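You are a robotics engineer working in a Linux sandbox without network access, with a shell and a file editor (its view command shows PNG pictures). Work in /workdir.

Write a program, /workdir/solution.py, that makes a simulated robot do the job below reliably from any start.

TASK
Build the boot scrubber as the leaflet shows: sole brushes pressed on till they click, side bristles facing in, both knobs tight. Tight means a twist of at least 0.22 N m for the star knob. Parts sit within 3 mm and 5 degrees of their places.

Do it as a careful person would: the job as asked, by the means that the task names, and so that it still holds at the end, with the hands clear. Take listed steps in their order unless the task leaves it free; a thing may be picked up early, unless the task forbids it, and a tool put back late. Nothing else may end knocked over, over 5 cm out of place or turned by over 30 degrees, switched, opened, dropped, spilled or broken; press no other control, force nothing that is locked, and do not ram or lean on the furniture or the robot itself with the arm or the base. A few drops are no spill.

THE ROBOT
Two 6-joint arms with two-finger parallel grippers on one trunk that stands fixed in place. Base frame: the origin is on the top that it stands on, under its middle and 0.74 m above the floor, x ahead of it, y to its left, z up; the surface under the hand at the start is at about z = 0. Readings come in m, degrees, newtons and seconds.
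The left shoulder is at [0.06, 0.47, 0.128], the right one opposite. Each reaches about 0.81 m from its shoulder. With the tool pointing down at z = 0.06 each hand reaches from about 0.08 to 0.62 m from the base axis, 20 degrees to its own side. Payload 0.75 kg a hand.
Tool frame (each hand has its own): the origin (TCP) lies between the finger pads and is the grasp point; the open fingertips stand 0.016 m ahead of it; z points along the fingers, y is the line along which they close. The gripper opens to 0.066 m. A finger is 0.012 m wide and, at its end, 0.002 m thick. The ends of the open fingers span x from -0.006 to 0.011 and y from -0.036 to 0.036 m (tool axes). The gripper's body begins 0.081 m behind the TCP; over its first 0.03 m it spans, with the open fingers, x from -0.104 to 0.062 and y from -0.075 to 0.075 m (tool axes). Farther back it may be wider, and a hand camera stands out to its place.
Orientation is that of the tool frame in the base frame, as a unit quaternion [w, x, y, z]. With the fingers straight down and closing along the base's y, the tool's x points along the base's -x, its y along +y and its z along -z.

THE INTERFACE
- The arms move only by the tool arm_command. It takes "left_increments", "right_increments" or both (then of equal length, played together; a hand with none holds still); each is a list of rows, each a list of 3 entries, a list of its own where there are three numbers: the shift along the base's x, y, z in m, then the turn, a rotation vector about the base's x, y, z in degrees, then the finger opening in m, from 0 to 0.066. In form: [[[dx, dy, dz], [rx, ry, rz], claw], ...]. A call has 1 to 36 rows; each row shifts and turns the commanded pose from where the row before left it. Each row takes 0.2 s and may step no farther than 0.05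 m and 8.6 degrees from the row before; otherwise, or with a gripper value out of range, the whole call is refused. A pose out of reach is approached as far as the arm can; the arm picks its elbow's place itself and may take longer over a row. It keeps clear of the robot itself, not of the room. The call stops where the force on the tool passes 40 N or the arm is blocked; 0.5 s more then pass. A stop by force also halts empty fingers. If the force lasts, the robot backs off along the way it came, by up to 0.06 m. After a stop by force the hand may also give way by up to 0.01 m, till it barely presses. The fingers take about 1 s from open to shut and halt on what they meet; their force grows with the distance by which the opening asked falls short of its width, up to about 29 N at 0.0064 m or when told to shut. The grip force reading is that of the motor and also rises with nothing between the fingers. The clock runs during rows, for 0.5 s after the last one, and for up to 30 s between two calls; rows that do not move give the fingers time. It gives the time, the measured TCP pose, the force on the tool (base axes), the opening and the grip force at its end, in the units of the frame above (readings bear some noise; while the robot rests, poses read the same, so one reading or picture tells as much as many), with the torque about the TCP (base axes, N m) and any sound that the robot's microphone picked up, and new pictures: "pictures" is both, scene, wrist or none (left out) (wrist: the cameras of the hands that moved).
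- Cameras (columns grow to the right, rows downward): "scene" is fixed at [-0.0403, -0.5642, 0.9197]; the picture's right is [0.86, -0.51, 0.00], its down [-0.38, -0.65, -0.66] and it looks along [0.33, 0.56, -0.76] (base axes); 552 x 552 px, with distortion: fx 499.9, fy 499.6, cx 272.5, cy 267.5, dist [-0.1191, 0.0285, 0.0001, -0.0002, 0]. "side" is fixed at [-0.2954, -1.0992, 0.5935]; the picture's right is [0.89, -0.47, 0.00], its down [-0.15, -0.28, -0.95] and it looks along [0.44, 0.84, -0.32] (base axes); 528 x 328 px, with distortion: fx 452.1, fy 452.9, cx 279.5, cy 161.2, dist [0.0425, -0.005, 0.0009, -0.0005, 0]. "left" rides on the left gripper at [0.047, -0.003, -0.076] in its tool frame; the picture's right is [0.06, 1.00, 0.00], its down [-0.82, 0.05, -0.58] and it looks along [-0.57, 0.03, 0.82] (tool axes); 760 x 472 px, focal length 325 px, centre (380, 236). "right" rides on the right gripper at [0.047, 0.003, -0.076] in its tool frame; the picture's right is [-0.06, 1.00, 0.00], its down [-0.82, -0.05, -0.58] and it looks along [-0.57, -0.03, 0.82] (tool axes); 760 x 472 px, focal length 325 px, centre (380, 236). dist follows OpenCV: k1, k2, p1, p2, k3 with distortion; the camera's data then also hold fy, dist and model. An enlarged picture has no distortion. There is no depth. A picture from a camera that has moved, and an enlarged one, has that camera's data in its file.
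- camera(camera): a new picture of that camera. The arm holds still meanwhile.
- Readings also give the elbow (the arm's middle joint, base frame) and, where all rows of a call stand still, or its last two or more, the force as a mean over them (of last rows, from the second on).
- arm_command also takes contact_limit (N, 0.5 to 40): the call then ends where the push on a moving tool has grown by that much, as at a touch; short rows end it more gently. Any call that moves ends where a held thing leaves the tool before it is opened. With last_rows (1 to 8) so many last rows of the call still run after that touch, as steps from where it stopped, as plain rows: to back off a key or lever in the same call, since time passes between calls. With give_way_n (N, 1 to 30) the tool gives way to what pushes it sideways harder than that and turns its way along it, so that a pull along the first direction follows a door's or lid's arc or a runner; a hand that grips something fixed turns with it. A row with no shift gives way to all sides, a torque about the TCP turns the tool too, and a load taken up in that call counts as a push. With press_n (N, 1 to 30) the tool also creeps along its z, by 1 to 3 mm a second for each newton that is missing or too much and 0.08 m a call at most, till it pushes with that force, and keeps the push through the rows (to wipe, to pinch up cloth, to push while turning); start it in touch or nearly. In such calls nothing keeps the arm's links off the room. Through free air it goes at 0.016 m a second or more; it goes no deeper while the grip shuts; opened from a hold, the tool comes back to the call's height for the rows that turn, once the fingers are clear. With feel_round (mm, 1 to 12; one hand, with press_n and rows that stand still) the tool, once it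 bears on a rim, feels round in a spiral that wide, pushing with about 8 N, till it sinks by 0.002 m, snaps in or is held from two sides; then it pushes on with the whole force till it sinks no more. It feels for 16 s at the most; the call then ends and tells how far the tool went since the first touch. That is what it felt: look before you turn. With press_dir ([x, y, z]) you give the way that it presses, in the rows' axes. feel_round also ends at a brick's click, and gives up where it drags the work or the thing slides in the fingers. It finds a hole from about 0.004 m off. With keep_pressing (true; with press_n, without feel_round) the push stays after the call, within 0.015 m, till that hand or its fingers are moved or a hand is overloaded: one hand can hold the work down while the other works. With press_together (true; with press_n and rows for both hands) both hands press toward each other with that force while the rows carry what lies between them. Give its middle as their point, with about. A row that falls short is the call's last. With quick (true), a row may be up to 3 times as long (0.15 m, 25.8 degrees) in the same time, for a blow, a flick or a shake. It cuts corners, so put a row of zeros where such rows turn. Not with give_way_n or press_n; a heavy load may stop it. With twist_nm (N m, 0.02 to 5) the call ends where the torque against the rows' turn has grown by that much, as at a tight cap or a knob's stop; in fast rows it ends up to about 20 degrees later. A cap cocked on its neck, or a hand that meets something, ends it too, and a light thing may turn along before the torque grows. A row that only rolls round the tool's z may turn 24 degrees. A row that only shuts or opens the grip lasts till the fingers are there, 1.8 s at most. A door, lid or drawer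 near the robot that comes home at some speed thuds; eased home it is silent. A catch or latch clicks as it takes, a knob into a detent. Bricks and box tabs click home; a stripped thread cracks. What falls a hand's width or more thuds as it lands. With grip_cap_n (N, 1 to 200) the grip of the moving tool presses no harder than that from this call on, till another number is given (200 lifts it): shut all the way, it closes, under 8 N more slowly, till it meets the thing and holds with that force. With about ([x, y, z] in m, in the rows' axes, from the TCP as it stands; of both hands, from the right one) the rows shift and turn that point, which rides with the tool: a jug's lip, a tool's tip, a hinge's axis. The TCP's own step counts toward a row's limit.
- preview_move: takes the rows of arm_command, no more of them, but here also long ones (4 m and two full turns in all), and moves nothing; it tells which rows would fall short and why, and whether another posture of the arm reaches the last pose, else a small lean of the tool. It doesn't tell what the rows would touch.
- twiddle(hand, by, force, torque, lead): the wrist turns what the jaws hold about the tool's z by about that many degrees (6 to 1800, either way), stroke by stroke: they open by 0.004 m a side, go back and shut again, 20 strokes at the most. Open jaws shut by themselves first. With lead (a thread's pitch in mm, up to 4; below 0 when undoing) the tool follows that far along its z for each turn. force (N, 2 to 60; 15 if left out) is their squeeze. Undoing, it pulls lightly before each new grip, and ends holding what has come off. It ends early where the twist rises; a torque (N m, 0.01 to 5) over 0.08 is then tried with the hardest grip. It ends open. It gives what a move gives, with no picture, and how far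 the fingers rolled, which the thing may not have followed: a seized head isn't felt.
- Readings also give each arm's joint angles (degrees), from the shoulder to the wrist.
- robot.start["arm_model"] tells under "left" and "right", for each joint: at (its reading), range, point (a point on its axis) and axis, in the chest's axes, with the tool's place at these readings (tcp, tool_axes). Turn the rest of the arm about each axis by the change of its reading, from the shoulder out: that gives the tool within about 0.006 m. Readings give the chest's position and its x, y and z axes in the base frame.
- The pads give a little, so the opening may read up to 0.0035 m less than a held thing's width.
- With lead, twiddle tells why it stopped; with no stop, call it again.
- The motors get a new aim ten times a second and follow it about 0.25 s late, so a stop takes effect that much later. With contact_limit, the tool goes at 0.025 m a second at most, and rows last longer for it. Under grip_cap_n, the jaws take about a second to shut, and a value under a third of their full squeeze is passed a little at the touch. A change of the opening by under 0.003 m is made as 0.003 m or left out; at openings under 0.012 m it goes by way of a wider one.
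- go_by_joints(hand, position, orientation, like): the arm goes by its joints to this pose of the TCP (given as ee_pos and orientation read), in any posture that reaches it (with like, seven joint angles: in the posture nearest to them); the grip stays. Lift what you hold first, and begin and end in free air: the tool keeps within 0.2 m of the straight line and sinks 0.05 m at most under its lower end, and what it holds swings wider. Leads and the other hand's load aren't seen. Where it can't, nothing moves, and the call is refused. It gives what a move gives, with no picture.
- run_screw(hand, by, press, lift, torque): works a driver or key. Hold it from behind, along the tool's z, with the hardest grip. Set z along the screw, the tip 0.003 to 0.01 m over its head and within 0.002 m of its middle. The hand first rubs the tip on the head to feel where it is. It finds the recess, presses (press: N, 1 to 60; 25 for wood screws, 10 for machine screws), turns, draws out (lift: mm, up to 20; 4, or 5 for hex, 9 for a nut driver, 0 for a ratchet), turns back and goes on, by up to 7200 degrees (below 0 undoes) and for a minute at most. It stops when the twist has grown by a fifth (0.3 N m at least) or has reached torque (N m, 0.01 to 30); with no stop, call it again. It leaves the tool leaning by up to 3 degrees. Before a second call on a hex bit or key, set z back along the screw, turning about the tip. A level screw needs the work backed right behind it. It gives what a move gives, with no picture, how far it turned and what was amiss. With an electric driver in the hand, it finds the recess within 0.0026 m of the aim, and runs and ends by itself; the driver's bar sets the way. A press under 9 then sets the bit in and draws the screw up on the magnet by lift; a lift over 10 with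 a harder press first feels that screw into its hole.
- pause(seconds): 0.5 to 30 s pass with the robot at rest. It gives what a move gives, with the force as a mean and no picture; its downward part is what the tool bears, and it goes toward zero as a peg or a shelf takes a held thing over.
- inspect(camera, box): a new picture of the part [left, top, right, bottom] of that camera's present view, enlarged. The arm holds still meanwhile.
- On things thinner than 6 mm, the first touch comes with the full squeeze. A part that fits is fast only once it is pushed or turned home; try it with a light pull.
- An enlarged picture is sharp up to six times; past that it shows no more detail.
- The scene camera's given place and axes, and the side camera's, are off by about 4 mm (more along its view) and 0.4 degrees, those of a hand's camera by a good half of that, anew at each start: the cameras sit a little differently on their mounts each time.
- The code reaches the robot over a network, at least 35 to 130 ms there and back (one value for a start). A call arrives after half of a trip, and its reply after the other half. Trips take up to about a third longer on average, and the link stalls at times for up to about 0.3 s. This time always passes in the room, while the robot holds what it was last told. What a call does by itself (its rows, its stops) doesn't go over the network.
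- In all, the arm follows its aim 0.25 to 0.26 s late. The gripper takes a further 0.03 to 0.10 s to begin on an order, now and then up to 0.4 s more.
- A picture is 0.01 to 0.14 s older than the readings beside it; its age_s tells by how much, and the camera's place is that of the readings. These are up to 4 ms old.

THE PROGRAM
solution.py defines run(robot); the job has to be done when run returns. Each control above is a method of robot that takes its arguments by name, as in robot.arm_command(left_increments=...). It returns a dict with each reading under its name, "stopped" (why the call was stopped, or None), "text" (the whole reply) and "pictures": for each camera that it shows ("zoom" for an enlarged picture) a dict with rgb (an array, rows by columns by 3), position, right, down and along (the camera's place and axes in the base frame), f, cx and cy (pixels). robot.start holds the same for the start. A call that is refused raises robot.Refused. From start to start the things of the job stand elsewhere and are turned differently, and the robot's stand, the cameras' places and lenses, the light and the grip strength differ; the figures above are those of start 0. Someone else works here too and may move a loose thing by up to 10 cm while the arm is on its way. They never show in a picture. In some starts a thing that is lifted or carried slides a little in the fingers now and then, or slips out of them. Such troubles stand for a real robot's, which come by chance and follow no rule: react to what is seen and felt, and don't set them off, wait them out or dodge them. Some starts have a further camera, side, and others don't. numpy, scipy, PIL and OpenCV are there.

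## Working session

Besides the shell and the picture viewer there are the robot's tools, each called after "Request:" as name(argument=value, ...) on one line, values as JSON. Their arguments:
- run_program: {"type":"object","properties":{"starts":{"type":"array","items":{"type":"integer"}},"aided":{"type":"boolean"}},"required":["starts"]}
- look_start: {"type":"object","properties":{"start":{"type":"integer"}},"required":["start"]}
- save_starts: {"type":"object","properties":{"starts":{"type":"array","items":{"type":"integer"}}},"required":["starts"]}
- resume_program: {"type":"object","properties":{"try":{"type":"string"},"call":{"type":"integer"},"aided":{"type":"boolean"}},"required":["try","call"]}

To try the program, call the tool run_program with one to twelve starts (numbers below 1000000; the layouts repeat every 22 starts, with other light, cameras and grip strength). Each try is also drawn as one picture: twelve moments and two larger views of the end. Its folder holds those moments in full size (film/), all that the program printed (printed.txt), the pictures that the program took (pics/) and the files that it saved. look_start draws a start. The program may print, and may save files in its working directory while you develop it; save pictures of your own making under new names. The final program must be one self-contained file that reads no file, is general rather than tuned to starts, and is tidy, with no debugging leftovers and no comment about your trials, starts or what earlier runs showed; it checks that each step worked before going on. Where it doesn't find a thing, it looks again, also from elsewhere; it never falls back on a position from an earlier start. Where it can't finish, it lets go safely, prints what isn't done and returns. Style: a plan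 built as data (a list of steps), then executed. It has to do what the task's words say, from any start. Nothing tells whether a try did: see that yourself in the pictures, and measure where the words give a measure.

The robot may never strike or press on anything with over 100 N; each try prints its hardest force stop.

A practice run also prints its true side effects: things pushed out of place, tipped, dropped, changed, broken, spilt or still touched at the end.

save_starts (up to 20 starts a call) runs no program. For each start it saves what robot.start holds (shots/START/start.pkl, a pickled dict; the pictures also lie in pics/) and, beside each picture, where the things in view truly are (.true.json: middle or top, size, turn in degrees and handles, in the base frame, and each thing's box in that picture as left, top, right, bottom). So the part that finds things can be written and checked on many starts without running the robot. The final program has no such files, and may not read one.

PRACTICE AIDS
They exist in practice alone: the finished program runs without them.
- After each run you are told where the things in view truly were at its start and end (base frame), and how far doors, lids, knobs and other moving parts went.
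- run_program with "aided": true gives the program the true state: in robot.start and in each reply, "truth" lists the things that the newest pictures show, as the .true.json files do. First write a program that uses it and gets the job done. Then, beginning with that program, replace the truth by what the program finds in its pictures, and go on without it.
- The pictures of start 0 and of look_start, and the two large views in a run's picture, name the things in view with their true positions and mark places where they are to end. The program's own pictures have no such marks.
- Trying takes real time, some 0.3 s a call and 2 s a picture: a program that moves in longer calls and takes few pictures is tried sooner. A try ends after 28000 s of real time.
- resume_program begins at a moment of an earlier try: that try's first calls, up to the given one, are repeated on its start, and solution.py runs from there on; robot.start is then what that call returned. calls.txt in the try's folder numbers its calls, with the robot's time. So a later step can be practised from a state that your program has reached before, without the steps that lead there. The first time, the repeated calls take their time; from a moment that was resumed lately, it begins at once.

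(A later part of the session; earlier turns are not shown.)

```bash
cd /workdir && cat src/e_arm.py src/a_geom.py
```

```text
# ---------------------------------------------------------------- one arm

WIDE, STILL, ROLL = 0.066, np.zeros(6), np.eye(6)[5]
EASY_LOW, EASY_HIGH = np.array([-120, -75, 27, -115, 18, -168]), np.array([120, 66, 165, 115, 121, 168])
USUAL_PLAY = np.array([0.1, 0.8, 0.35, 0.1, 0.2, 0.1])


class Setback(Exception):
    """A move or a check went wrong; the step may be tried afresh."""


def between(a, b, share):
    return nudged(a, share * offset(b, a))


class Arm:
    """Moves one arm by its true pose: the readings are put right by the calibration, the joints' play is taken up."""

    def __init__(self, robot, side):
        self.robot, self.side = robot, side
        model = robot.start["arm_model"][side]
        self.linkage = Linkage(np.add(robot.start["chest position"], model["point"][1]))
        self.zeros, self.mount, self.clicks = np.zeros(6), np.eye(4), 0
        self.absorb(robot.start)
        self.claw, self.aim, self.lag, self.play = WIDE, self.q.copy(), np.zeros(6), USUAL_PLAY
        picture = robot.start["pictures"][side]
        self.lens, self.white = inv(self.reading) @ camera_pose(picture), table_colour(picture)
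        self.optics = picture
        self.sightings, self.load, self.in_step = [], None, False

    def absorb(self, reply):
        def read(name):
            return reply[f"{self.side}_{name}"]
        w, x, y, z = read("orientation")
        self.reading = pose(read("ee_pos"), Rotation.from_quat([x, y, z, w]).as_matrix())
        self.q = np.delete(read("joint angles"), 2)
        exact = self.linkage.joints(self.reading, self.q)
        if exact is not None and np.abs(exact - self.q).max() < 0.5:
            self.q = exact
        self.opening, self.twist = read("opening"), -self.reading[:3, 2] @ read("moment")
        heard = str(reply.get("heard"))
        self.clicks += heard.count("snap") - heard.count("pop")
        self.force = np.array(read("ft_force"))  #D
        return reply

    def truly(self, q, reading, zeros=None):
        """The true pose of something on the hand, from its pose as read."""
        return self.linkage.tool(q + (self.zeros if zeros is None else zeros)) @ inv(self.linkage.tool(q)) @ reading

    @property
    def tool(self):
        return self.truly(self.q, self.reading)

    @property
    def joints(self):
        return self.q + self.zeros

    def body(self, q=None, opening=None):
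        upper, fore, tool = self.linkage.links(self.joints if q is None else q)
        return [(BASE, pose(self.linkage.shoulder)), (UPPER_LINK, upper), (FORE_LINK, fore),
                *hand(self.tool if q is None else tool, self.opening if opening is None else opening)]

    def reach(self, tool):
        """Joint angles for a pose, well inside the arm's range; None if there are none."""
        q = self.linkage.joints(tool)
        return q if q is not None and (q > EASY_LOW).all() and (q < EASY_HIGH).all() else None

    def allows(self, tool, opening):
        """Whether the robot, which keeps the hand well away from its own base, would take the tool to a pose."""
        offside = (self.linkage.shoulder - tool[:3, 3]) * (1, 1, 0)
        if np.linalg.norm(offside) > 0.2:
            return True
        aim = pose(0.002 * unit(offside)) @ self.linkage.tool(self.reach(tool) - self.zeros + self.lag)
        row = offset(aim, self.linkage.tool(self.aim))
        reply = self.robot.preview_move(**{f"{self.side}_increments": [[row[:3].tolist(), np.degrees(row[3:]).tolist(), opening]]})
        note("preview", tool, opening, reply["text"][-110:])  #D
        return "no clear posture" not in reply["text"]

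    @staticmethod
    def strain(q):
        """How near a posture is to the ends of the arm's range: 0 for not at all."""
        return float((ramp(np.minimum(q - EASY_LOW, EASY_HIGH - q), 25, 0) ** 2).sum())

    def line(self, target, pace):
        """Joint angles along the straight way to a pose, a row for each pace, slowing down at the end."""
        q, origin, way = self.joints, self.tool, []
        distance, angle = apart(target, origin)
        count = int(max(distance / pace, angle / min(6.0, pace * 400))) + 1
        for k in range(1, count + 1):
            q = self.linkage.joints(between(origin, target, np.sin(np.pi / 2 * k / count)), q)
            if q is None or (q < JOINT_LOW).any() or (q > JOINT_HIGH).any():
                raise Setback("a pose is out of reach")
            way.append(q)
        return way

    def sweep(self, start, end):
        """Joint angles evenly from one posture to another, slowing down at the end."""
        length = max(np.abs(end - start).max() / 7, apart(self.linkage.tool(start), self.linkage.tool(end))[0] / 0.04)
        return [start + (end - start) * np.sin(np.pi / 2 * share) for share in np.linspace(0, 1, int(1.4 * length) + 3)[1:]]

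    def command(self, rows, **options):
        for start in range(0, len(rows), 36):
            part = [[row[:3].tolist(), np.degrees(row[3:]).tolist(), self.claw] for row in rows[start:start + 36]]
            reply = self.absorb(self.robot.arm_command(**{f"{self.side}_increments": part}, **options))
            if "out of reach" in reply["text"]:
                reply["stopped"] = reply["stopped"] or "a pose is out of reach"
            if reply["stopped"] or "press_n" in options:
                self.aim, self.in_step = self.q + self.lag, False
            if reply["stopped"]:
                break
        return reply

    def get_in_step(self):
        """Sets the robot's commanded pose outright, in free air: after a stop or a press it is only roughly known."""
        if not self.in_step:
            aim = self.q + self.lag
            tool = self.linkage.tool(aim)
            try:
                self.absorb(self.robot.go_by_joints(hand=self.side, position=tool[:3, 3].tolist(), like=np.insert(aim, 2, 0).tolist(),
                                                    orientation=np.roll(Rotation.from_matrix(tool[:3, :3]).as_quat(), 1).tolist()))
                note("in step", aim - self.q)  #D
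                self.aim, self.in_step = aim, True
            except self.robot.Refused:
                note("REFUSED in step")  #D
                pass

    def aim_at(self, aim):
        """The rows that take the joints' aim to a new one."""
        row = offset(self.linkage.tool(aim), self.linkage.tool(self.aim))
        count = int(max(np.linalg.norm(row[:3]) / 0.049, np.degrees(np.linalg.norm(row[3:])) / 8.5)) + 1
        self.aim = aim
        return [row / count] * count

    def follow(self, way, free=True, **options):
        """Runs through true joint angles, one row each. Each joint is led by its lag, and by its play the way it turns.

        After a free move, one that touches nothing, the lag is learnt anew.
        """
        origin, last, rows, sense = self.q, self.q, [], np.zeros(6)
        for q in way:
            step = q - self.zeros - last
            step[np.abs(step) < np.where(step * sense > 0, 0, 0.06 + self.play / 5)] = 0
            last, sense = last + step, np.where(step == 0, sense, np.sign(step))
            slack = np.clip(self.aim - last - self.lag, -self.play, self.play)
            rows += self.aim_at(last + self.lag + np.where(sense == 0, slack, sense * self.play))
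        reply = self.command(rows + [STILL] * 2, **options)
        if free and self.in_step:
            lead = self.aim - self.q
            lag = np.where(sense != 0, lead - sense * self.play, np.clip(self.lag, lead - self.play, lead + self.play))
            self.lag = self.lag + (lag - self.lag) * (0.9 if np.abs(last - origin).max() > 10 else 0.4)
        return reply

    def measure_play(self):
        """Rocks all joints to and fro a little."""
        middle, leads = self.joints, []
        for side in (1, -1, 1):
            self.run(self.sweep(self.joints, middle + side * np.array([1.5, 1.5, -1.5, 2, 2, 2])))
            leads.append(self.aim - self.q)
        self.play = 0.3 * USUAL_PLAY + 0.3 * np.abs((leads[0] + leads[2]) / 2 - leads[1])
        self.lag = (leads[1] + leads[2]) / 2
        note("play", self.side, self.play, leads[0] - leads[2])  #D

    def run(self, way, **options):
        reply = self.follow(way, **options)
        if reply["stopped"]:
            raise Setback(f"the {self.side} arm was stopped: {reply['stopped']}")

    def go(self, target, pace=0.02, **options):
        self.run(self.line(target, pace), **options)

    def close_in(self, target, way, distances, **options):
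        """Comes to a pose along a direction in stages, each of which makes up for the last one's miss."""
        for distance in distances:
            self.go(pose(-distance * MM * way) @ target, 0.005, **options)

    def relax(self):
        """Stops pressing on what the tool touches."""
        self.follow([self.joints], free=False)

    def press(self, force, rows=(STILL,) * 10, **options):
        """Pushes straight down with this force."""
        return self.command(list(rows), press_n=force, press_dir=[0, 0, -1], **options)

    @property
    def wound(self):
        """The wrist's roll in degrees, rising the way that a screw is tightened."""
        return self.q[5] * self.linkage.mirror

    def roll(self, degrees, **options):
        """Turns the wrist alone, the way that a screw is tightened."""
        count = int(abs(degrees) / 8) + 1
        row = np.r_[0, 0, 0, self.linkage.tool(self.aim)[:3, 2] * np.radians(degrees / count)]
        self.aim = self.aim + ROLL * degrees * self.linkage.mirror
        return self.command([row] * count + [STILL] * 2, **options)

    def centre_on(self, q):
        """Aims all joints but the roll at a posture with no lead for their play, which a rolling wrist shakes out."""
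        self.command(self.aim_at(np.where(ROLL, self.aim, q - self.zeros + self.lag)))

    def fingers(self, opening, **options):
        self.claw = float(np.clip(opening, 0, WIDE))
        return self.command([STILL] * 3, **options)


def calibrate(arms, landmark):
    """Solves for the arms' joint zeros and camera seats from their sightings of a landmark; gives its pose."""
    landmark = shift(*landmark[:2, 3]) @ turn(Z, heading(landmark[:3, 0]))
    doubts = np.r_[spread((30, 30, 0.5), (0.1, 0.1, 5)), np.tile(np.r_[1.2, 0.6, 0.6, 3, 3, 3, spread(2.5, 0.25)], len(arms))]

    def misses(x):
        values, out = x * doubts, [x]
        place = nudged(landmark, values[:6])
        for arm, own in zip(arms, values[6:].reshape(-1, 12)):
            mount = nudged(np.eye(4), own[6:])
            out += [weight @ offset(arm.truly(q, camera, own[:6]) @ mount @ seen, place)
                    for q, camera, seen, weight in arm.sightings]
        return np.concatenate(out)

    values = least_squares(misses, np.zeros(len(doubts)), loss="soft_l1", f_scale=2.0, xtol=1e-4).x * doubts
    for arm, own in zip(arms, values[6:].reshape(-1, 12)):
        arm.zeros, arm.mount = own[:6], nudged(np.eye(4), own[6:])
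    return nudged(landmark, values[:6])
import copy
import functools
import itertools

import cv2
import numpy as np
from scipy.optimize import least_squares
from scipy.sparse.csgraph import dijkstra
from scipy.spatial.transform import Rotation

MM = 0.001
X, Y, Z = np.eye(3)


# ---------------------------------------------------------------- poses (4 x 4 matrices)

def pose(position=(0, 0, 0), rotation=None):
    out = np.eye(4)
    out[:3, 3] = position
    if rotation is not None:
        out[:3, :3] = rotation
    return out


def shift(x=0.0, y=0.0, z=0.0):
    return pose((x, y, z))


def turn(axis, degrees):
    return pose(rotation=cv2.Rodrigues(np.asarray(axis, float) * np.radians(degrees))[0])


def inv(t):
    return pose(-t[:3, :3].T @ t[:3, 3], t[:3, :3].T)


def carry(t, points):
    return np.asarray(points) @ t[:3, :3].T + t[:3, 3]


def unit(v):
    return v / (np.linalg.norm(v, axis=-1, keepdims=True) + 1e-12)


def rotvec(rotation):
    return Rotation.from_matrix(rotation).as_rotvec()


def nudged(t, step):
    """The pose shifted by step[:3] and turned about its own origin by step[3:], in the outer axes."""
    return pose(t[:3, 3] + step[:3], cv2.Rodrigues(np.array(step[3:6], float))[0] @ t[:3, :3])


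def offset(a, b):
    """The step that takes pose b to pose a."""
    return np.r_[a[:3, 3] - b[:3, 3], rotvec(a[:3, :3] @ b[:3, :3].T)]


def apart(a, b):
    """Distance in m and angle in degrees between two poses."""
    step = offset(a, b)
    return np.linalg.norm(step[:3]), np.degrees(np.linalg.norm(step[3:]))


def heading(v):
    return np.degrees(np.arctan2(v[1], v[0]))
```

```bash
cd /workdir && cat src/b_vision.py
```

```text
# ---------------------------------------------------------------- shapes

GREEN, WOOD, YELLOW, BLUE, BLACK, STEEL, SHINE, HOLE, GLOSS, PLASTIC = range(10)
NOTHING = -1
FUZZY = 0.5 * MM


class Solid:
    """A convex prism or stump between two level outlines, given in mm; ragged is how far its edges stray."""

    def __init__(self, foot, top, zs, paint, smooth=False, ragged=0.2):
        n = len(foot)
        foot, top = (np.c_[outline, np.full(n, z)] * MM for outline, z in zip((foot, top), zs))
        sides = unit(np.cross(np.roll(foot, -1, 0) - foot, top - foot))
        self.normals = np.vstack([sides, -Z, Z])
        self.levels = np.r_[(sides * foot).sum(1), -foot[0, 2], top[0, 2]]
        self.corners, self.paint, self.ragged = np.vstack([foot, top]), paint, ragged * MM
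        self.edges, self.quads = [], []
        for i in range(1, n - 1, 2):
            fan = [0, i, i + 1, (i + 2) % n]
            self.quads += [(foot[fan], -Z), (top[fan], Z)]
        for i in range(n):
            j = (i + 1) % n
            self.quads.append((np.array([foot[i], foot[j], top[j], top[i]]), sides[i]))
            self.edges += [(foot[i], foot[j], i, n, True), (top[i], top[j], i, n + 1, True),
                           (foot[j], top[j], i, j, not smooth)]

    def gap(self, points):
        """About how far each point lies outside; below zero inside."""
        return (points @ self.normals.T - self.levels).max(-1)

    def entry(self, eye, rays):
        """How far along each ray the solid is entered, infinite where it is missed."""
        rate = rays @ self.normals.T
        reach = (self.levels - self.normals @ eye) / np.where(np.abs(rate) < 1e-12, 1e-12, rate)
        near, far = np.where(rate < 0, reach, -np.inf).max(1), np.where(rate >= 0, reach, np.inf).min(1)
        return np.where((near < far) & (near > 0), near, np.inf)


def oblong(xs, ys):
    (x0, x1), (y0, y1) = sorted(xs), sorted(ys)
    return [(x0, y0), (x1, y0), (x1, y1), (x0, y1)]


def block(xs, ys, zs, paint=NOTHING, top=None, **more):
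    return Solid(oblong(xs, ys), oblong(*(top or (xs, ys))), zs, paint, **more)


def rod(x, y, radius, zs, paint=NOTHING, taper=1.0, sides=12, **more):
    angles = np.arange(sides) * 2 * np.pi / sides
    ring = np.c_[np.cos(angles), np.sin(angles)] * radius * 2 / (1 + np.cos(np.pi / sides))
    return Solid(ring + (x, y), ring * taper + (x, y), zs, paint, smooth=True, **more)


class Shape:
    """Solids that make up one thing."""

    def __init__(self, solids, spacing=3.0):
        self.solids, self.spacing = solids, spacing * MM
        self.corners = np.vstack([s.corners for s in solids])
        self.box = self.corners.min(0), self.corners.max(0)
        self.middle, self.radius = (self.box[0] + self.box[1]) / 2, np.linalg.norm(self.box[1] - self.box[0]) / 2 + MM

    def paint_at(self, points):
        paint = np.full(len(points), NOTHING)
        for solid in self.solids:
            paint[solid.gap(points) <= 0] = solid.paint
        return paint

    def outline(self):
        """Points along the outer edges, each with its step, its two faces' normals, sharpness, paint and raggedness."""
        rows = []
        for solid in self.solids:
            for a, b, left, right, sharp in solid.edges:
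                count = max(1, int(np.linalg.norm(b - a) / self.spacing))
                rows += [np.r_[a + share * (b - a), (b - a) / count, solid.normals[left], solid.normals[right],
                               sharp, solid.paint, solid.ragged] for share in (np.arange(count) + 0.5) / count]
        rows = np.array(rows)
        points, left, right, paint = rows[:, :3], rows[:, 6:9], rows[:, 9:12], rows[:, 13]
        on_left, on_right, beyond = (self.paint_at(points + 0.1 * MM * unit(way))
                                     for way in (left - right, right - left, left + right))
        flush = ((on_left == paint) | (on_right == paint)) & (beyond == NOTHING)
        rows = rows[~flush & ((on_left == NOTHING) | (on_right == NOTHING))]
        return (*np.split(rows[:, :12], 4, axis=1), rows[:, 12] > 0, rows[:, 13].astype(int), rows[:, 14])

    def skin(self):
        """Points spread over the outer faces, each with its outward normal times its area, and its paint."""
        quads = [(quad, normal, np.linalg.norm(np.cross(quad[2] - quad[0], quad[3] - quad[1])) / 2, solid.paint)
                 for solid in self.solids for quad, normal in solid.quads]
        spacing, rows = np.sqrt(sum(quad[2] for quad in quads) / 260), []
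        for (a, b, c, d), normal, area, paint in quads:
            across, up = (max(1, round(np.linalg.norm(v) / spacing)) for v in (b - a, d - a))
            rows += [np.r_[(1 - v) * (a + u * (b - a)) + v * (d + u * (c - d)), normal * area / across / up, paint]
                     for u in (np.arange(across) + 0.5) / across for v in (np.arange(up) + 0.5) / up]
        rows = np.array(rows)
        rows = rows[self.paint_at(rows[:, :3] + 0.3 * MM * unit(rows[:, 3:6])) == NOTHING]
        return rows[:, :3], rows[:, 3:6], rows[:, 6].astype(int)

    def probes(self):
        """Points all over the faces, edges included, to try for collisions."""
        points = []
        for (a, b, c, d), _ in (quad for solid in self.solids for quad in solid.quads):
            u, v = np.meshgrid(*(np.linspace(0, 1, int(np.linalg.norm(side) / (3 * self.spacing)) + 2) for side in (b - a, d - a)))
            u, v = u.reshape(-1, 1), v.reshape(-1, 1)
            points.append((1 - v) * (a + u * (b - a)) + v * (d + u * (c - d)))
        return np.unique(np.vstack(points).round(4), axis=0)

    def gap(self, place, points, far=0.03):
        """About the least distance of these points from the shape at this pose, far at the most."""
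        local = carry(inv(place), points)
        local = local[((local > self.box[0] - far) & (local < self.box[1] + far)).all(1)]
        return min(far, *(solid.gap(local).min() for solid in self.solids)) if len(local) else far


def cast(things, eye, rays):
    """Depth and paint of the first of the (shape, pose) pairs that each ray meets."""
    depth, paint = np.full(len(rays), np.inf), np.full(len(rays), NOTHING)
    for shape, place in things:
        own_eye, own_rays = carry(inv(place), eye), rays @ place[:3, :3]
        near = np.flatnonzero(np.linalg.norm(np.cross(unit(own_rays), shape.middle - own_eye), axis=1) < shape.radius)
        for solid in shape.solids if len(near) else ():
            hit = solid.entry(own_eye, own_rays[near])
            paint[near[hit < depth[near]]] = solid.paint
            depth[near] = np.minimum(depth[near], hit)
    return depth, paint


# ---------------------------------------------------------------- pictures

def ramp(value, low, high):
    return np.clip((value - low) / (high - low), 0, 1)


def camera_pose(picture):
    axes = np.stack([picture["right"], picture["down"], picture["along"]], 1)
    return pose(picture["position"], Rotation.from_matrix(axes).as_matrix())


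def table_colour(picture):
    """The colour that a camera gives the bare table: that of the brighter, nearly grey spots in the middle of the top."""
    view = View(picture, camera_pose(picture), np.ones(3), None)
    pixels = view.project(grid((0.14, 0.5), (-0.27, 0.55), 0.005))
    colours = pick(cv2.blur(np.float32(view.rgb), (5, 5)), pixels[view.shows(pixels)]) + 4
    grey = colours[(np.abs(np.log(colours / colours[:, 1:2])) < 0.28).all(1) & (colours[:, 1] > 50)]
    return np.median(grey[grey[:, 1] >= np.median(grey[:, 1])], axis=0) * (0.995, 1, 1.012)


class View:
    """A picture with its camera's pose, and for each pixel how well it suits each paint."""

    def __init__(self, picture, camera, white, slack):
        self.camera, self.rgb, self.slack = camera, picture["rgb"], slack
        self.f, self.centre = picture["f"], np.array([picture["cx"], picture["cy"]]) - 0.5
        self.size = np.array(self.rgb.shape[1::-1])
        self.blind = np.zeros(self.rgb.shape[:2], np.float32)
        light = (self.rgb.astype(np.float32) + 4) / np.float32(white)
        self.tone = cv2.GaussianBlur(light, (0, 0), 0.7)
        red, green, blue = cv2.split(np.log(cv2.GaussianBlur(light, (0, 0), 1.0)))
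        a, b = red - green, blue - green
        hue, strength = np.degrees(np.arctan2(-b, a)) % 360, np.hypot(a, b)

        def hued(low, high, least):
            return ramp(hue, low - 4, low + 4) * ramp(hue, high + 4, high - 4) * ramp(strength, least / 2, least * 1.5)

        black = ramp(green, -0.6, -0.85) * ramp(a - b + 0.42 * (green + 0.85), 0.04, -0.04) * ramp(strength, 0.46, 0.32)
        yellow = hued(70, 98, 0.32) * (1 - black)
        wood = ramp(a - b, 0.08, 0.18) * ramp(a, -0.02, 0.03) * (1 - yellow) * (1 - black)
        steel = ramp(a - b, 0.2, 0.08) * ramp(strength, 0.36, 0.2) * ramp(green, -1.5, -1.0)
        shine = ramp(b - a, 0.02, 0.08) * ramp(strength, 0.3, 0.2) * ramp(green, -0.8, -0.5)
        sheen = ramp(b - a, 0.04, 0.1) * ramp(strength, 0.3, 0.2) * ramp(green, -0.15, -0.35)
        dent = cv2.morphologyEx(green, cv2.MORPH_BLACKHAT, np.ones((int(0.07 * self.f) | 1,) * 2))
        self.paints = [hued(130, 188, 0.2), wood, yellow, hued(212, 275, 0.36), black, steel, shine,
                       ramp(dent, 0.25, 0.55), np.minimum(steel + wood, 1), np.maximum(black, sheen)]

    def render(self, things):
        """The depth and the paint that these things would have at each pixel."""
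        columns, rows = (np.arange(1.5, size, 4) for size in self.size)
        rays = self.rays(np.stack(np.meshgrid(columns, rows), -1)).reshape(-1, 3)
        return [cv2.resize(np.float32(image).reshape(len(rows), -1), tuple(self.size.tolist()), interpolation=cv2.INTER_NEAREST)
                for image in cast(things, self.camera[:3, 3], rays)]

    def without(self, things, margin=4):
        """The same view, blind where these things are."""
        other, hit = copy.copy(self), np.float32(np.isfinite(self.render(things)[0]))
        other.blind = np.maximum(self.blind, cv2.dilate(hit, np.ones((2 * margin + 1,) * 2)))
        return other

    def seen_from(self, camera, slack=None):
        other = copy.copy(self)
        other.camera, other.slack = camera, slack or self.slack
        return other

    def project(self, points, camera=None):
        local = carry(inv(self.camera if camera is None else camera), points)
        return self.f * local[..., :2] / np.maximum(local[..., 2:], 1e-3) + self.centre

    def rays(self, pixels):
        flat = (np.asarray(pixels, float) - self.centre) / self.f
        return np.concatenate([flat, np.ones(flat.shape[:-1] + (1,))], -1) @ self.camera[:3, :3].T

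    def on_level(self, pixels, height):
        rays, eye = self.rays(pixels), self.camera[:3, 3]
        return eye + rays * (height - eye[2]) / np.minimum(rays[..., 2:], -1e-3)

    def shows(self, pixels):
        inside = ((pixels > 2) & (pixels < self.size - 3)).all(-1)
        return inside & (pick(self.blind, pixels) < 0.5)


def pick(image, pixels, border=cv2.BORDER_REPLICATE):
    """The image's values at these pixels."""
    flat = np.asarray(pixels, np.float32).reshape(-1, 2)
    padded = np.vstack([flat, np.zeros((-len(flat) % 512 + 512, 2), np.float32)]).reshape(-1, 512, 2)
    values = cv2.remap(image, padded, None, cv2.INTER_LINEAR, borderMode=border)
    return values.reshape((-1,) + image.shape[2:])[:len(flat)].reshape(pixels.shape[:-1] + image.shape[2:])


# ---------------------------------------------------------------- fitting shapes to pictures

class Edges:
    """The edges of a shape that a view should show, each with the likeliest edges found across it."""

    def __init__(self, view, shape, place, others=(), reach=8):
        self.view, eye = view, view.camera[:3, 3]
        points, steps, left, right, sharp, paint, ragged = shape.outline
        to_eye = carry(inv(place), eye) - points
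        sees_left, sees_right = (left * to_eye).sum(1) > 0, (right * to_eye).sum(1) > 0
        depth, pixels = (carry(place, points) - eye) @ view.camera[:3, 2], view.project(carry(place, points))
        along = view.project(carry(place, points + steps)) - pixels
        outward = view.project(carry(place, points + 0.5 * MM * unit(left + right))) - pixels
        normals = unit(along) @ [[0, 1], [-1, 0]]
        normals *= np.sign((outward * normals).sum(1))[:, None]
        index = np.flatnonzero(((sees_left ^ sees_right) | (sees_left & sees_right & sharp)) & (depth > 0.01) &
                               view.shows(pixels + 3 * normals) & view.shows(pixels - 3 * normals))
        rays = view.rays(np.vstack([pixels[index] + side * normals[index] for side in (0, -1, 1)]))
        sight, seen = (v.reshape(3, -1) for v in cast([(shape, place), *others], eye, rays))
        keep = (sight[0] > depth[index] - 0.5 * MM) & (seen[1] == paint[index])
        keep &= (ragged[index] < FUZZY) | (seen[1] != seen[2])
        self.index, self.inner, self.outer = index[keep], seen[1][keep], seen[2][keep]
        self.points, self.pixels, self.normals = points[self.index], pixels[self.index], normals[self.index]
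        self.fuzzy = (ragged[self.index] >= FUZZY) & (self.inner != BLACK)
        self.ragged = (ragged * view.f / depth)[self.index]
        self.share = np.minimum(1.0, np.linalg.norm(along[self.index], axis=1) / 6)
        self.search(reach)

    def search(self, reach, most=3, band=4):
        view, count = self.view, len(self.index)
        self.found, self.score = np.zeros((count, most)), np.zeros((count, most))
        if not count:
            return
        places = np.arange(-reach - band, reach + band + 1)
        lines = self.pixels[:, None] + places[:, None] * self.normals[:, None]
        side = (self.normals @ [[0, 1], [-1, 0]])[:, None]
        tone = sum(pick(view.tone, lines + k * side) for k in (-2, -1, 0, 1, 2)) / 5
        suits = np.zeros(lines.shape[:2])
        for paint in np.unique(self.inner):
            own = self.inner == paint
            suits[own] = sum(pick(view.paints[paint], lines[own] + k * side[own]) for k in (-3, 0, 3)) / 3
        fading = np.maximum(-np.gradient(cv2.GaussianBlur(suits, (7, 1), 1.5), axis=1), 0)
        slope = np.where(self.fuzzy[:, None], fading, np.linalg.norm(np.gradient(tone, axis=1), axis=2))
        contrast = slope / np.where(self.fuzzy[:, None], 1.0, tone.mean(2) + 0.25)
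        total, k = np.cumsum(suits, axis=1), np.arange(band + 1, len(places) - band)
        inside, outside = (total[:, k - 2] - total[:, k - band - 1]) / (band - 1), (total[:, k + band] - total[:, k + 1]) / (band - 1)
        alike = (self.inner == self.outer)[:, None]
        gate = np.where(alike, 0.5 * np.minimum(inside, outside), np.maximum(inside - outside, 0.25 * inside))
        peak = (slope[:, k] >= slope[:, k - 1]) & (slope[:, k] > slope[:, k + 1])
        score = peak * gate * ramp(contrast[:, k], 0.015, 0.09) * view.shows(lines[:, k])
        bend = slope[:, k - 1] - 2 * slope[:, k] + slope[:, k + 1]
        exact = places[k] + (slope[:, k - 1] - slope[:, k + 1]) / (2 * np.minimum(bend, -1e-9)) * peak
        best = np.argsort(-score, axis=1)[:, :most]
        self.found, self.score = np.take_along_axis(exact, best, 1), np.take_along_axis(score, best, 1)

    def moved(self, place, camera=None):
        """How far each edge point has moved across its edge, in pixels, with the thing and camera at these poses."""
        return ((self.view.project(carry(place, self.points), camera) - self.pixels) * self.normals).sum(1)

    def slopes(self, place, camera):
        """How those distances grow with small steps of the thing (six columns) and of the camera (six more)."""
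        points = carry(place, self.points)
        local = carry(inv(camera), points)
        flat = (self.normals * local[:, :2]).sum(1) / local[:, 2]
        way = (np.c_[self.normals, -flat] * self.view.f / local[:, 2:]) @ camera[:3, :3].T
        return np.c_[way, np.cross(points - place[:3, 3], way), -way, -np.cross(points - camera[:3, 3], way)]

    def pull(self, moved, blur):
        """Each point's distance from the edge that it probably belongs to, its weight, and how well it matches."""
        spread = np.hypot(blur, self.ragged)[:, None]
        gap = self.found - moved[:, None]
        like = self.score * np.exp(-0.5 * (gap / spread) ** 2)
        match = like.sum(1)
        return (like * gap).sum(1) / (match + 1e-9), self.share * match / (match + 0.1) / spread[:, 0] ** 2, match


class Fit:
    """The pose of a shape that best suits some views, each of whose cameras may be off by its slack.

    doubt: how far the guess may be off, in mm and degrees, along the given axes; reaches: how far to look for edges, in mm.
    """

    def __init__(self, shape, guess, views, doubt, others=(), reaches=(10, 5, 2.5, 1.2), axes=np.eye(4)):
        self.place, self.cameras = guess, [v.camera for v in views]
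        firmness = np.diag(np.concatenate([spread(*doubt)] + [spread(*v.slack) for v in views]) ** -2)
        both = np.kron(np.eye(2), axes[:3, :3])
        firmness[:6, :6] = both @ firmness[:6, :6] @ both.T
        for reach in reaches:
            spans = [int(np.clip(reach * MM * v.f / np.linalg.norm(c[:3, 3] - guess[:3, 3]), 3, 40))
                     for v, c in zip(views, self.cameras)]
            self.edges = [Edges(v.seen_from(c), shape, self.place, others, span) for v, c, span in zip(views, self.cameras, spans)]
            for blur in np.geomspace(0.5, 0.125, 5):
                away = np.concatenate([offset(self.place, guess)] + [offset(c, v.camera) for c, v in zip(self.cameras, views)])
                normal, drive, matches = firmness.copy(), -firmness @ away, []
                for k, (edges, camera) in enumerate(zip(self.edges, self.cameras)):
                    gap, weight, match = edges.pull(edges.moved(self.place, camera), max(blur * spans[k], 0.6))
                    weight = weight * np.where((edges.inner == edges.outer) & (reach > 6), 0.1, 1.0)
                    slopes, own = edges.slopes(self.place, camera), np.r_[0:6, 6 * k + 6:6 * k + 12]
                    normal[np.ix_(own, own)] += slopes.T @ (weight[:, None] * slopes)
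                    drive[own] += slopes.T @ (weight * gap)
                    matches.append(ramp(match, 0.03, 0.4))
                step = np.linalg.solve(normal, drive).reshape(-1, 6)
                self.place = nudged(self.place, step[0])
                self.cameras = [nudged(c, s) for c, s in zip(self.cameras, step[1:])]
        self.covariance = np.linalg.inv(normal)[:6, :6]
        shares = [e.share * (e.inner != e.outer) for e in self.edges]
        self.qualities = [share @ match / (share.sum() + 5) for share, match in zip(shares, matches)]
        self.quality = np.concatenate(shares) @ np.concatenate(matches) / (np.concatenate(shares).sum() + 5)


def spread(mm, degrees):
    """Six standard deviations from one or three in mm and one or three in degrees."""
    return np.r_[np.broadcast_to(mm, 3) * MM, np.radians(np.broadcast_to(degrees, 3))]


def cover(shape, poses, spots, views, halo=None):
    """For each pose shifted by each spot, the area that the views show in the shape's own paints, less that in others.

    With a halo (a distance), a paint counts for less where there is more of it around.
    """
    scores, (points, areas, paints) = np.zeros((len(poses), len(spots))), shape.skin
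    for view in views:
        to_eye = view.camera[:3, 3] - spots - poses[0][:3, 3]
        local_spots, proofs = np.float32(carry(inv(view.camera), spots)), {}
        for paint in set(paints):
            most = {WOOD: 1 if halo else 0.1, STEEL: 0.1, GLOSS: 0, HOLE: 0, SHINE: 3}.get(paint, 1)
            proof = np.minimum((4 if paint == SHINE else 2) * view.paints[paint] - 1, most)
            if halo and most > 0.1:
                width = int(2 * halo * view.f / np.linalg.norm(to_eye, axis=1).mean()) * 2 + 1
                proof -= 0.9 * cv2.blur(view.paints[paint] * (1 - view.blind), (width, width)) * view.paints[paint]
            proofs[paint] = proof * (1 - view.blind)
        for k, place in enumerate(poses):
            facing = unit(to_eye) @ (areas @ place[:3, :3].T).T
            for paint, proof in proofs.items():
                own = (paints == paint) & (facing.max(0) > 0)
                local = local_spots[:, None] + np.float32(carry(place, points[own]) @ view.camera[:3, :3])
                pixels = view.f * local[..., :2] / np.maximum(local[..., 2:], 1e-3) + np.float32(view.centre)
                scores[k] += (pick(proof, pixels, cv2.BORDER_CONSTANT) * np.maximum(facing[:, own], 0)).sum(1)
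    return scores


def grid(xs, ys, step):
    x, y = np.meshgrid(*(np.arange(low, high + step / 2, step) for low, high in (xs, ys)))
    return np.c_[x.ravel(), y.ravel(), np.zeros(x.size)]


def sharpen(shape, place, views, step, halo=None):
    """The pose nearby, on the same level, that covers the shape's paints best."""
    for size, degrees in ((step / 2, 4.0), (step / 5, 1.5)):
        poses = [nudged(place, np.radians([0, 0, 0, 0, 0, k * degrees])) for k in range(-2, 3)]
        spots = grid((-2 * size, 2 * size), (-2 * size, 2 * size), size)
        scores = cover(shape, poses, spots, views, halo) * (1 - 0.002 * np.linalg.norm(spots, axis=1) / size)
        k, i = np.unravel_index(scores.argmax(), scores.shape)
        place = pose(spots[i]) @ poses[k]
    return place


class Surplus:
    """What some views show besides the known things, as proof for or against a further shape, which may lie any way up."""

    def __init__(self, shape, paint, views, others):
        self.shape, self.paint, self.layers = shape, paint, []
        for view in views:
            depth, known = view.render(others)
            proofs = {}
            for own in set(shape.skin[2]):
                expected = np.uint8(np.isin(known, (BLACK, PLASTIC) if own in (BLACK, PLASTIC) else own))
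                most = (1 if own == paint else 0.5) * (1 - cv2.dilate(expected, np.ones((7, 7))))
                proofs[own] = np.float32(np.minimum(2 * view.paints[own] - 1, most) * (1 - view.blind))
            self.layers.append((view, np.minimum(depth, 9), proofs))

    def proof(self, points, paints, areas=None):
        total = 0
        for view, depth, proofs in self.layers:
            pixels, to_eye = view.project(points), view.camera[:3, 3] - points
            shown = -to_eye @ view.camera[:3, 2] < pick(depth, pixels) + 0.004
            weight = shown if areas is None else shown * np.maximum((areas * unit(to_eye)).sum(-1), 0)
            total += weight * sum((paints == own) * pick(proof, pixels, cv2.BORDER_CONSTANT) for own, proof in proofs.items())
        return total

    def score(self, middles, turns):
        points, areas, paints = self.shape.skin
        axes = np.float32(turns.as_matrix().transpose(0, 2, 1))
        return self.proof(np.float32(points - self.shape.middle) @ axes + middles[:, None], paints, np.float32(areas) @ axes).sum(1)

    def search(self, area, chance, trials=2000, climbers=24, steps=30):
        """The likeliest poses within an area, by random trials of which the best then climb by ever smaller random steps."""
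        low, high = np.transpose([*area, (0.005, 0.1)])
        spots = chance.uniform(low, high, (100000, 3))
        signs = self.proof(spots, self.paint)
        middles = spots[np.argsort(-signs)[:trials]]
        lengthwise = "XYZ"[np.argmax(self.shape.box[1] - self.shape.box[0])]
        angles = chance.uniform(-1, 1, (trials, 3)) * (180, 20, 180)
        turns = Rotation.from_euler("ZYX" if lengthwise == "X" else "ZXY", angles, degrees=True)
        best = np.argsort(-self.score(middles, turns))[:climbers]
        for size in np.geomspace(1, 0.1, 14):
            parents, moving = np.repeat(best, steps), (np.arange(climbers * steps) % steps > 0)[:, None]
            middles = middles[parents] + moving * size * chance.normal(0, self.shape.radius / 10, (len(parents), 3))
            sway = np.where(np.array(list("XYZ")) == lengthwise, 25, 8)
            turns = turns[parents] * Rotation.from_rotvec(moving * size * chance.normal(0, sway, (len(parents), 3)), degrees=True)
            scores = self.score(middles, turns)
            best = scores.reshape(climbers, steps).argmax(1) + steps * np.arange(climbers)
        found = []
        for k in best[np.argsort(-scores[best])]:
            place = pose(middles[k], turns[k].as_matrix()) @ pose(-self.shape.middle)
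            note("  cand climbed", place, scores[k] * 1e6)  #D
            if scores[k] > 0.7 * scores.max() > 0 and all(np.abs(place[2] - other[2]).max() > 0.3 for other in found):
                found.append(place)
        return found[:3]


def agreement(shape, place, views, paint, others=()):
    """Of the shape's area in this paint: the share that the views bear out, and the share that they can see."""
    points, areas, paints = shape.skin
    points, areas = carry(place, points[paints == paint]), areas[paints == paint] @ place[:3, :3].T
    right = seen = whole = 0.0
    for view in views:
        eye, pixels = view.camera[:3, 3], view.project(points)
        facing = np.maximum((areas * unit(eye - points)).sum(1), 0) * (cast([(shape, place)], eye, points - eye)[0] > 0.995)
        shown = facing * view.shows(pixels) * (cast(others, eye, points - eye)[0] > 1)
        right, seen, whole = right + shown @ pick(view.paints[paint], pixels), seen + shown.sum(), max(whole, facing.sum())
    return right / (seen + 1e-9), seen / (whole + 1e-9)
```

```bash
cd /workdir && ls runs | tail -20 && ls runs/039_start81 | head -20 && grep -h -o -i "heard[^|]*" runs/03[3-9]*/dbg.txt | sed 's/[0-9.]\+/N/g' | cut -c1-110 | sort | uniq -c | sort -rn | head -20; cat tmp/stub_full.py; cat tmp/sm.sh; cat tmp/t58.py
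```

```text
033_start39
034_start33
035_start33
036_start32
037_start44
037_start52
038_start46
038_start49
038_start51
038_start57
038_start58
038_start59
038_start63
038_start64
038_start65
039_start71
039_start79
039_start80
039_start81
039_start87
calls.txt
dbg.txt
film
film.png
k055.pkl
k089.pkl
k095.pkl
k1020.pkl
k1054.pkl
k1060.pkl
k1081.pkl
k1095.pkl
k110.pkl
k1123.pkl
k1178.pkl
k1213.pkl
k1248.pkl
k1283.pkl
k1318.pkl
k133.pkl
     22 heard: snap (heard)
     16 heard: snap (heard truth)
      9 heard: thud (heard truth)
      6 heard: pop (heard truth)
      4 heard: snap (heard stops so far)
      4 heard: pop (heard)
      3 heard: snap 
      2 heard stops so far stopped in row N (left hand))
      2 heard stopped in row N (left hand))
      1 heard: thud (heard stops so far)
      1 heard: thud 
      1 heard: pop (heard stops so far)
import sys; sys.path.insert(0,'/workdir/tmp')
from dev import *
import lib
_co=Fitter.carry_out
def co(self,step):
    keep(self,step=PLAN.index(step)); _co(self,step)
Fitter.carry_out=co
def run(robot): guarded(lib.run,robot)
#!/bin/bash
# one-line-per-event summary of runs
for d in /workdir/runs/$1_*; do echo "== $(basename $d) $(tail -1 $d/dbg.txt)"; grep -E "SETBACK|trouble|Trace|Error|noway|REFUSED" $d/dbg.txt | sed 's/stopped in row [0-9]* (\(left\|right\) hand): //g; s/; the commanded pose.*//g' | cut -c1-110 | head -${2:-8}; done
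"""seek regression with the present code and whites"""
import sys,io; sys.path.insert(0,'/workdir/tmp')
from dev import *
import dev
for d in sys.argv[1:]:
    S=Seeks(d); st=unpack(pickle.load(open(f'/workdir/runs/{d}/log.pkl','rb'))); W_={c:table_colour(st['pictures'][c]) for c in ('scene','left','right')}
    old={}
    for n,r in sorted(S.raw.items()):
        key=tuple(r['white'])
        if key not in old: old[key]='scene' if r['slack'][0]==.3 else 'right' if 'right' not in old.values() else 'left'
        r['white']=W_[old[key]]
    bad=0; tot=0; gone=0
    for k in S.seeks:
        if k['n']>420 and k['after'] is None: continue
        S.cache.clear(); b,t,vs=S.bench(k); dev.LOG=io.StringIO(); b.seek(t,vs,*k['args']); tot+=1
        a,c=k['after'],t.place
        mid=lambda p: carry(p,t.kind.shape.middle)
        if (a is None)!=(c is None) or (a is not None and np.linalg.norm(mid(a)-mid(c))>(.003 if len(vs)==2 and vs[0].slack[0]!=.3 else .008)):
            print(d,k['n'],t.kind.name,len(vs),'scene' if vs[0].slack[0]==.3 else 'hand',fmt(a),'->',fmt(c),flush=True)
    print(d,'done',tot,flush=True)
```

```bash
cd /workdir && for d in runs/03[3-9]_*; do echo "$(basename $d): $(grep -E 'heard: |KEPT|Done' $d/dbg.txt | grep -o -E 'heard: [a-z ,]+' | sed 's/heard: //' | tr '\n' ' ' | tr -s ' ')"; done; cat tmp/dev.py | head -120
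```

```text
033_start39: 
034_start33: 
035_start33: 
036_start32: 
037_start44: 
037_start52: 
038_start46: snap snap pop snap snap pop snap thud 
038_start49: snap pop snap snap snap 
038_start51: snap snap snap 
038_start57: snap snap snap 
038_start58: thud snap pop 
038_start59: snap snap snap 
038_start63: snap snap snap 
038_start64: snap snap snap pop snap 
038_start65: snap snap snap 
039_start71: thud snap snap pop snap pop snap snap pop snap pop snap pop snap 
039_start79: thud snap thud 
039_start80: thud snap snap pop snap 
039_start81: thud snap thud snap thud snap thud thud 
039_start87: snap 
"""dev harness: runs src/* with notes to dbg.txt, records calls"""
import sys,os,time,pickle,traceback; sys.path.insert(0,'/workdir/tmp')
import lib
from lib import *
LOG=open('dbg.txt','w') if '/runs/' in os.getcwd() else sys.stdout
STATE=dict(n=0,t=0,truth={},pics=0)
def fmt(a):
    if isinstance(a,(list,tuple)): return '('+' '.join(map(fmt,a))+')'
    if isinstance(a,np.ndarray) and a.shape==(4,4):
        return '<%.1f %.1f %.1f|y%.1f t%.1f>'%(*(a[:3,3]*1e3),heading(a[:3,1]),np.degrees(np.arccos(np.clip(a[2,2],-1,1))))
    if isinstance(a,np.ndarray): return '['+' '.join('%.2f'%v if abs(v)<10 else '%.1f'%v for v in a.ravel())+']'
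    if isinstance(a,(float,np.floating)): return '%.3g'%a
    return str(a)
def note(*a): print('%d:%.0f'%(STATE['n'],STATE['t']),*map(fmt,a),file=LOG,flush=True)
lib.note=note
def e6(a,b): return offset(a,b)*np.r_[[1e3]*3,[57.3]*3]
lib.e6=e6
def snap(name,views,things,at=None,rad=.1):
    if views and ('/runs/' in os.getcwd() or STATE.get('snap')):
        ims=[draw(v,things) if at is None else crop(v,at,rad if not name.startswith('star') else .04,things,420) for v in views]
        save(('' if '/runs/' in os.getcwd() else '/workdir/tmp/')+'s%03d_%s.jpg'%(STATE['n'],name.replace(' ','')),tile(ims,min(len(views),3)))
lib.snap=snap; lib.fmt=fmt
KINDS={k.name:k for k in vars(lib).values() if isinstance(k,Kind)}
def keep(b,**more):
    """save the bench's knowledge at this call"""
    things=[b.frame,b.board,b.holder,*b.parts]
    d=dict(things=[{k:v for k,v in vars(t).items() if k not in('kind','views')} for t in things],more=more,
           arms=[{**{k:v for k,v in vars(a).items() if k not in('robot','linkage','load','reply')},'load':a.load and (things.index(a.load[0]),a.load[1])} for a in b.arms.values()],
           own={k:v for k,v in vars(b).items() if k not in('robot','arms','left','right','frame','board','holder','parts','last_move','placed','bar_ends','last_overview')},
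           placed={PLAN.index(s):things.index(t) for s,t in b.placed.items()})
    m=getattr(b,'last_move',None); d['move']=m and {**vars(m),'arm':m.arm.side}
    if '/runs/' in os.getcwd(): pickle.dump(d,open('k%03d.pkl'%STATE['n'],'wb'))
    note('KEPT',*[v for v in more.values() if isinstance(v,int)],*more)
lib.keep=keep
def restore(cls,robot,d,n):
    S=pickle.load(open(f'/workdir/runs/{d}/k{n:03d}.pkl','rb'))
    now=robot.start; robot.start=pickle.load(open('/workdir/shots/0/start.pkl','rb')); b=cls(robot); robot.start=now
    things=[b.frame,b.board,b.holder,*b.parts]; STATE['n']=n
    for t,v in zip(things,S['things']): vars(t).update(v)
    for a,v in zip(b.arms.values(),S['arms']):
        vars(a).update(v); a.load=v['load'] and (things[v['load'][0]],v['load'][1])
    vars(b).update(S['own']); b.placed={PLAN[s]:things[t] for s,t in S.get('placed',{}).items()}
    if len(b.room)==3: b.room.append((LEAFLET,pickle.load(open('/workdir/tmp/leaflets.pkl','rb'))[int(d.split('start')[1])%22]))
    if S.get('move'):
        b.last_move=m=Move(*[None]*6); vars(m).update(S['move']); m.arm=b.arms[m.arm]
    for a in b.arms.values(): a.absorb(robot.start) if a.side+'_ee_pos' in robot.start else 0
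    return b,S['more']
class Rec:
    def __init__(s,robot): s.r=robot; s.start=robot.start; s.Refused=robot.Refused; s.f=open('log.pkl','wb'); s.put(robot.start)
    def put(s,x):
        r=x[2] if isinstance(x,tuple) else x
        pics={k:{**p,'rgb':cv2.imencode('.png',p['rgb'],[16,1])[1]} for k,p in (r.get('pictures') or {}).items()}
        r={**r,'pictures':pics}; pickle.dump((*x[:2],r) if isinstance(x,tuple) else r,s.f); s.f.flush()
    def __getattr__(s,n):
        f=getattr(s.r,n)
        def g(**kw):
            r=f(**kw); s.put((n,kw,r)); STATE['n']+=1; STATE['t']=r.get('time',STATE['t']); seen(n,kw,r); return r
        return g
def seen(n,kw,r):
    extra=[l for l in r.get('text','').split('\n') if l and not l.startswith(('left','right','chest','time','truth','picture','stops so far'))] if n not in('inspect','camera') else []
    if extra or r.get('stopped'): note('   !',n,r.get('stopped'),' | '.join(extra)[:500],[k for k in r if not k.startswith(('left','right','chest')) and k not in('time','text','stopped','pictures')])
def read_log(d):
    out=[]
    with open(d+'/log.pkl','rb') as f:
        while True:
            try: x=pickle.load(f)
            except EOFError: break
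            out.append(x)
    return out
def unpack(r): return {**r,'pictures':{k:{**p,'rgb':cv2.imdecode(p['rgb'],1)} for k,p in r['pictures'].items()}}
class End(BaseException): pass
class Replay:
    class Refused(Exception): pass
    def __init__(s,d,stop=10**9,strict=True): s.log=read_log(d); s.start=unpack(s.log[0]); s.stop=stop; STATE['n']=0
    def __getattr__(s,n):
        def g(**kw):
            STATE['n']+=1
            if STATE['n']>=min(len(s.log),s.stop+1): raise End('end of log')
            m,k,r=s.log[STATE['n']]
            if m!=n: raise End('diverged at %d: %s vs %s'%(STATE['n'],n,m))
            STATE['t']=r.get('time',STATE['t']); seen(n,kw,r); return unpack(r)
        return g
def guarded(f,robot):
    t0=time.time()
    try: f(Rec(robot))
    except Exception: note(traceback.format_exc()[-700:]); print("CRASH",traceback.format_exc()[-90:])
    note('real',time.time()-t0,'cpu',time.process_time())
# ---- record views and searches for offline regression
REC=dict(f=open('seeks.pkl','wb') if '/runs/' in os.getcwd() else None)
def put(x):
    if REC['f']: pickle.dump(x,REC['f']); REC['f'].flush()
_init=View.__init__
def _vinit(self,picture,camera,white,slack): _init(self,picture,camera,white,slack); self.white=white; self.n=STATE['n']
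View.__init__=_vinit
_masked=Bench.masked
def _m(self,view,margin):
    v=_masked(self,view,margin); put(('view',v.n,dict(png=cv2.imencode('.png',v.rgb,[16,1])[1],f=v.f,cx=v.centre[0]+.5,cy=v.centre[1]+.5,camera=v.camera,blind=np.packbits(v.blind>.5),slack=v.slack,white=v.white))); return v
Bench.masked=_m
def allthings(b): return [b.frame,b.board,b.holder,*b.parts]
_seek=Bench.seek
def _s(self,thing,views,*a):
    before=[(t.place,t.seat) for t in allthings(self)]; r=_seek(self,thing,views,*a)
    put(('seek',STATE['n'],dict(thing=allthings(self).index(thing),views=[v.n for v in views],args=a,before=before,after=thing.place))); return r
Bench.seek=_s
class Seeks:
    def __init__(s,d):
        s.raw={}; s.seeks=[]; s.cache={}
        with open(f'/workdir/runs/{d}/seeks.pkl','rb') as f:
            while True:
                try: k,n,x=pickle.load(f)
                except EOFError: break
                if k=='view': s.raw[n]=x
                else: s.seeks.append({**x,'n':n})
    def view(s,n):
        if n not in s.cache:
            d=s.raw[n]; rgb=cv2.imdecode(d['png'],1); v=View({**d,'rgb':rgb},d['camera'],d['white'],d['slack']); v.n=n
            v.blind=np.unpackbits(d['blind'])[:rgb.size//3].reshape(rgb.shape[:2]).astype(np.float32); s.cache[n]=v
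        return s.cache[n]
    def bench(s,k):
        class R: start=pickle.load(open('/workdir/shots/0/start.pkl','rb'))grep: runs/037_start44/dbg.txt: No such file or directory
grep: runs/037_start52/dbg.txt: No such file or directory
```

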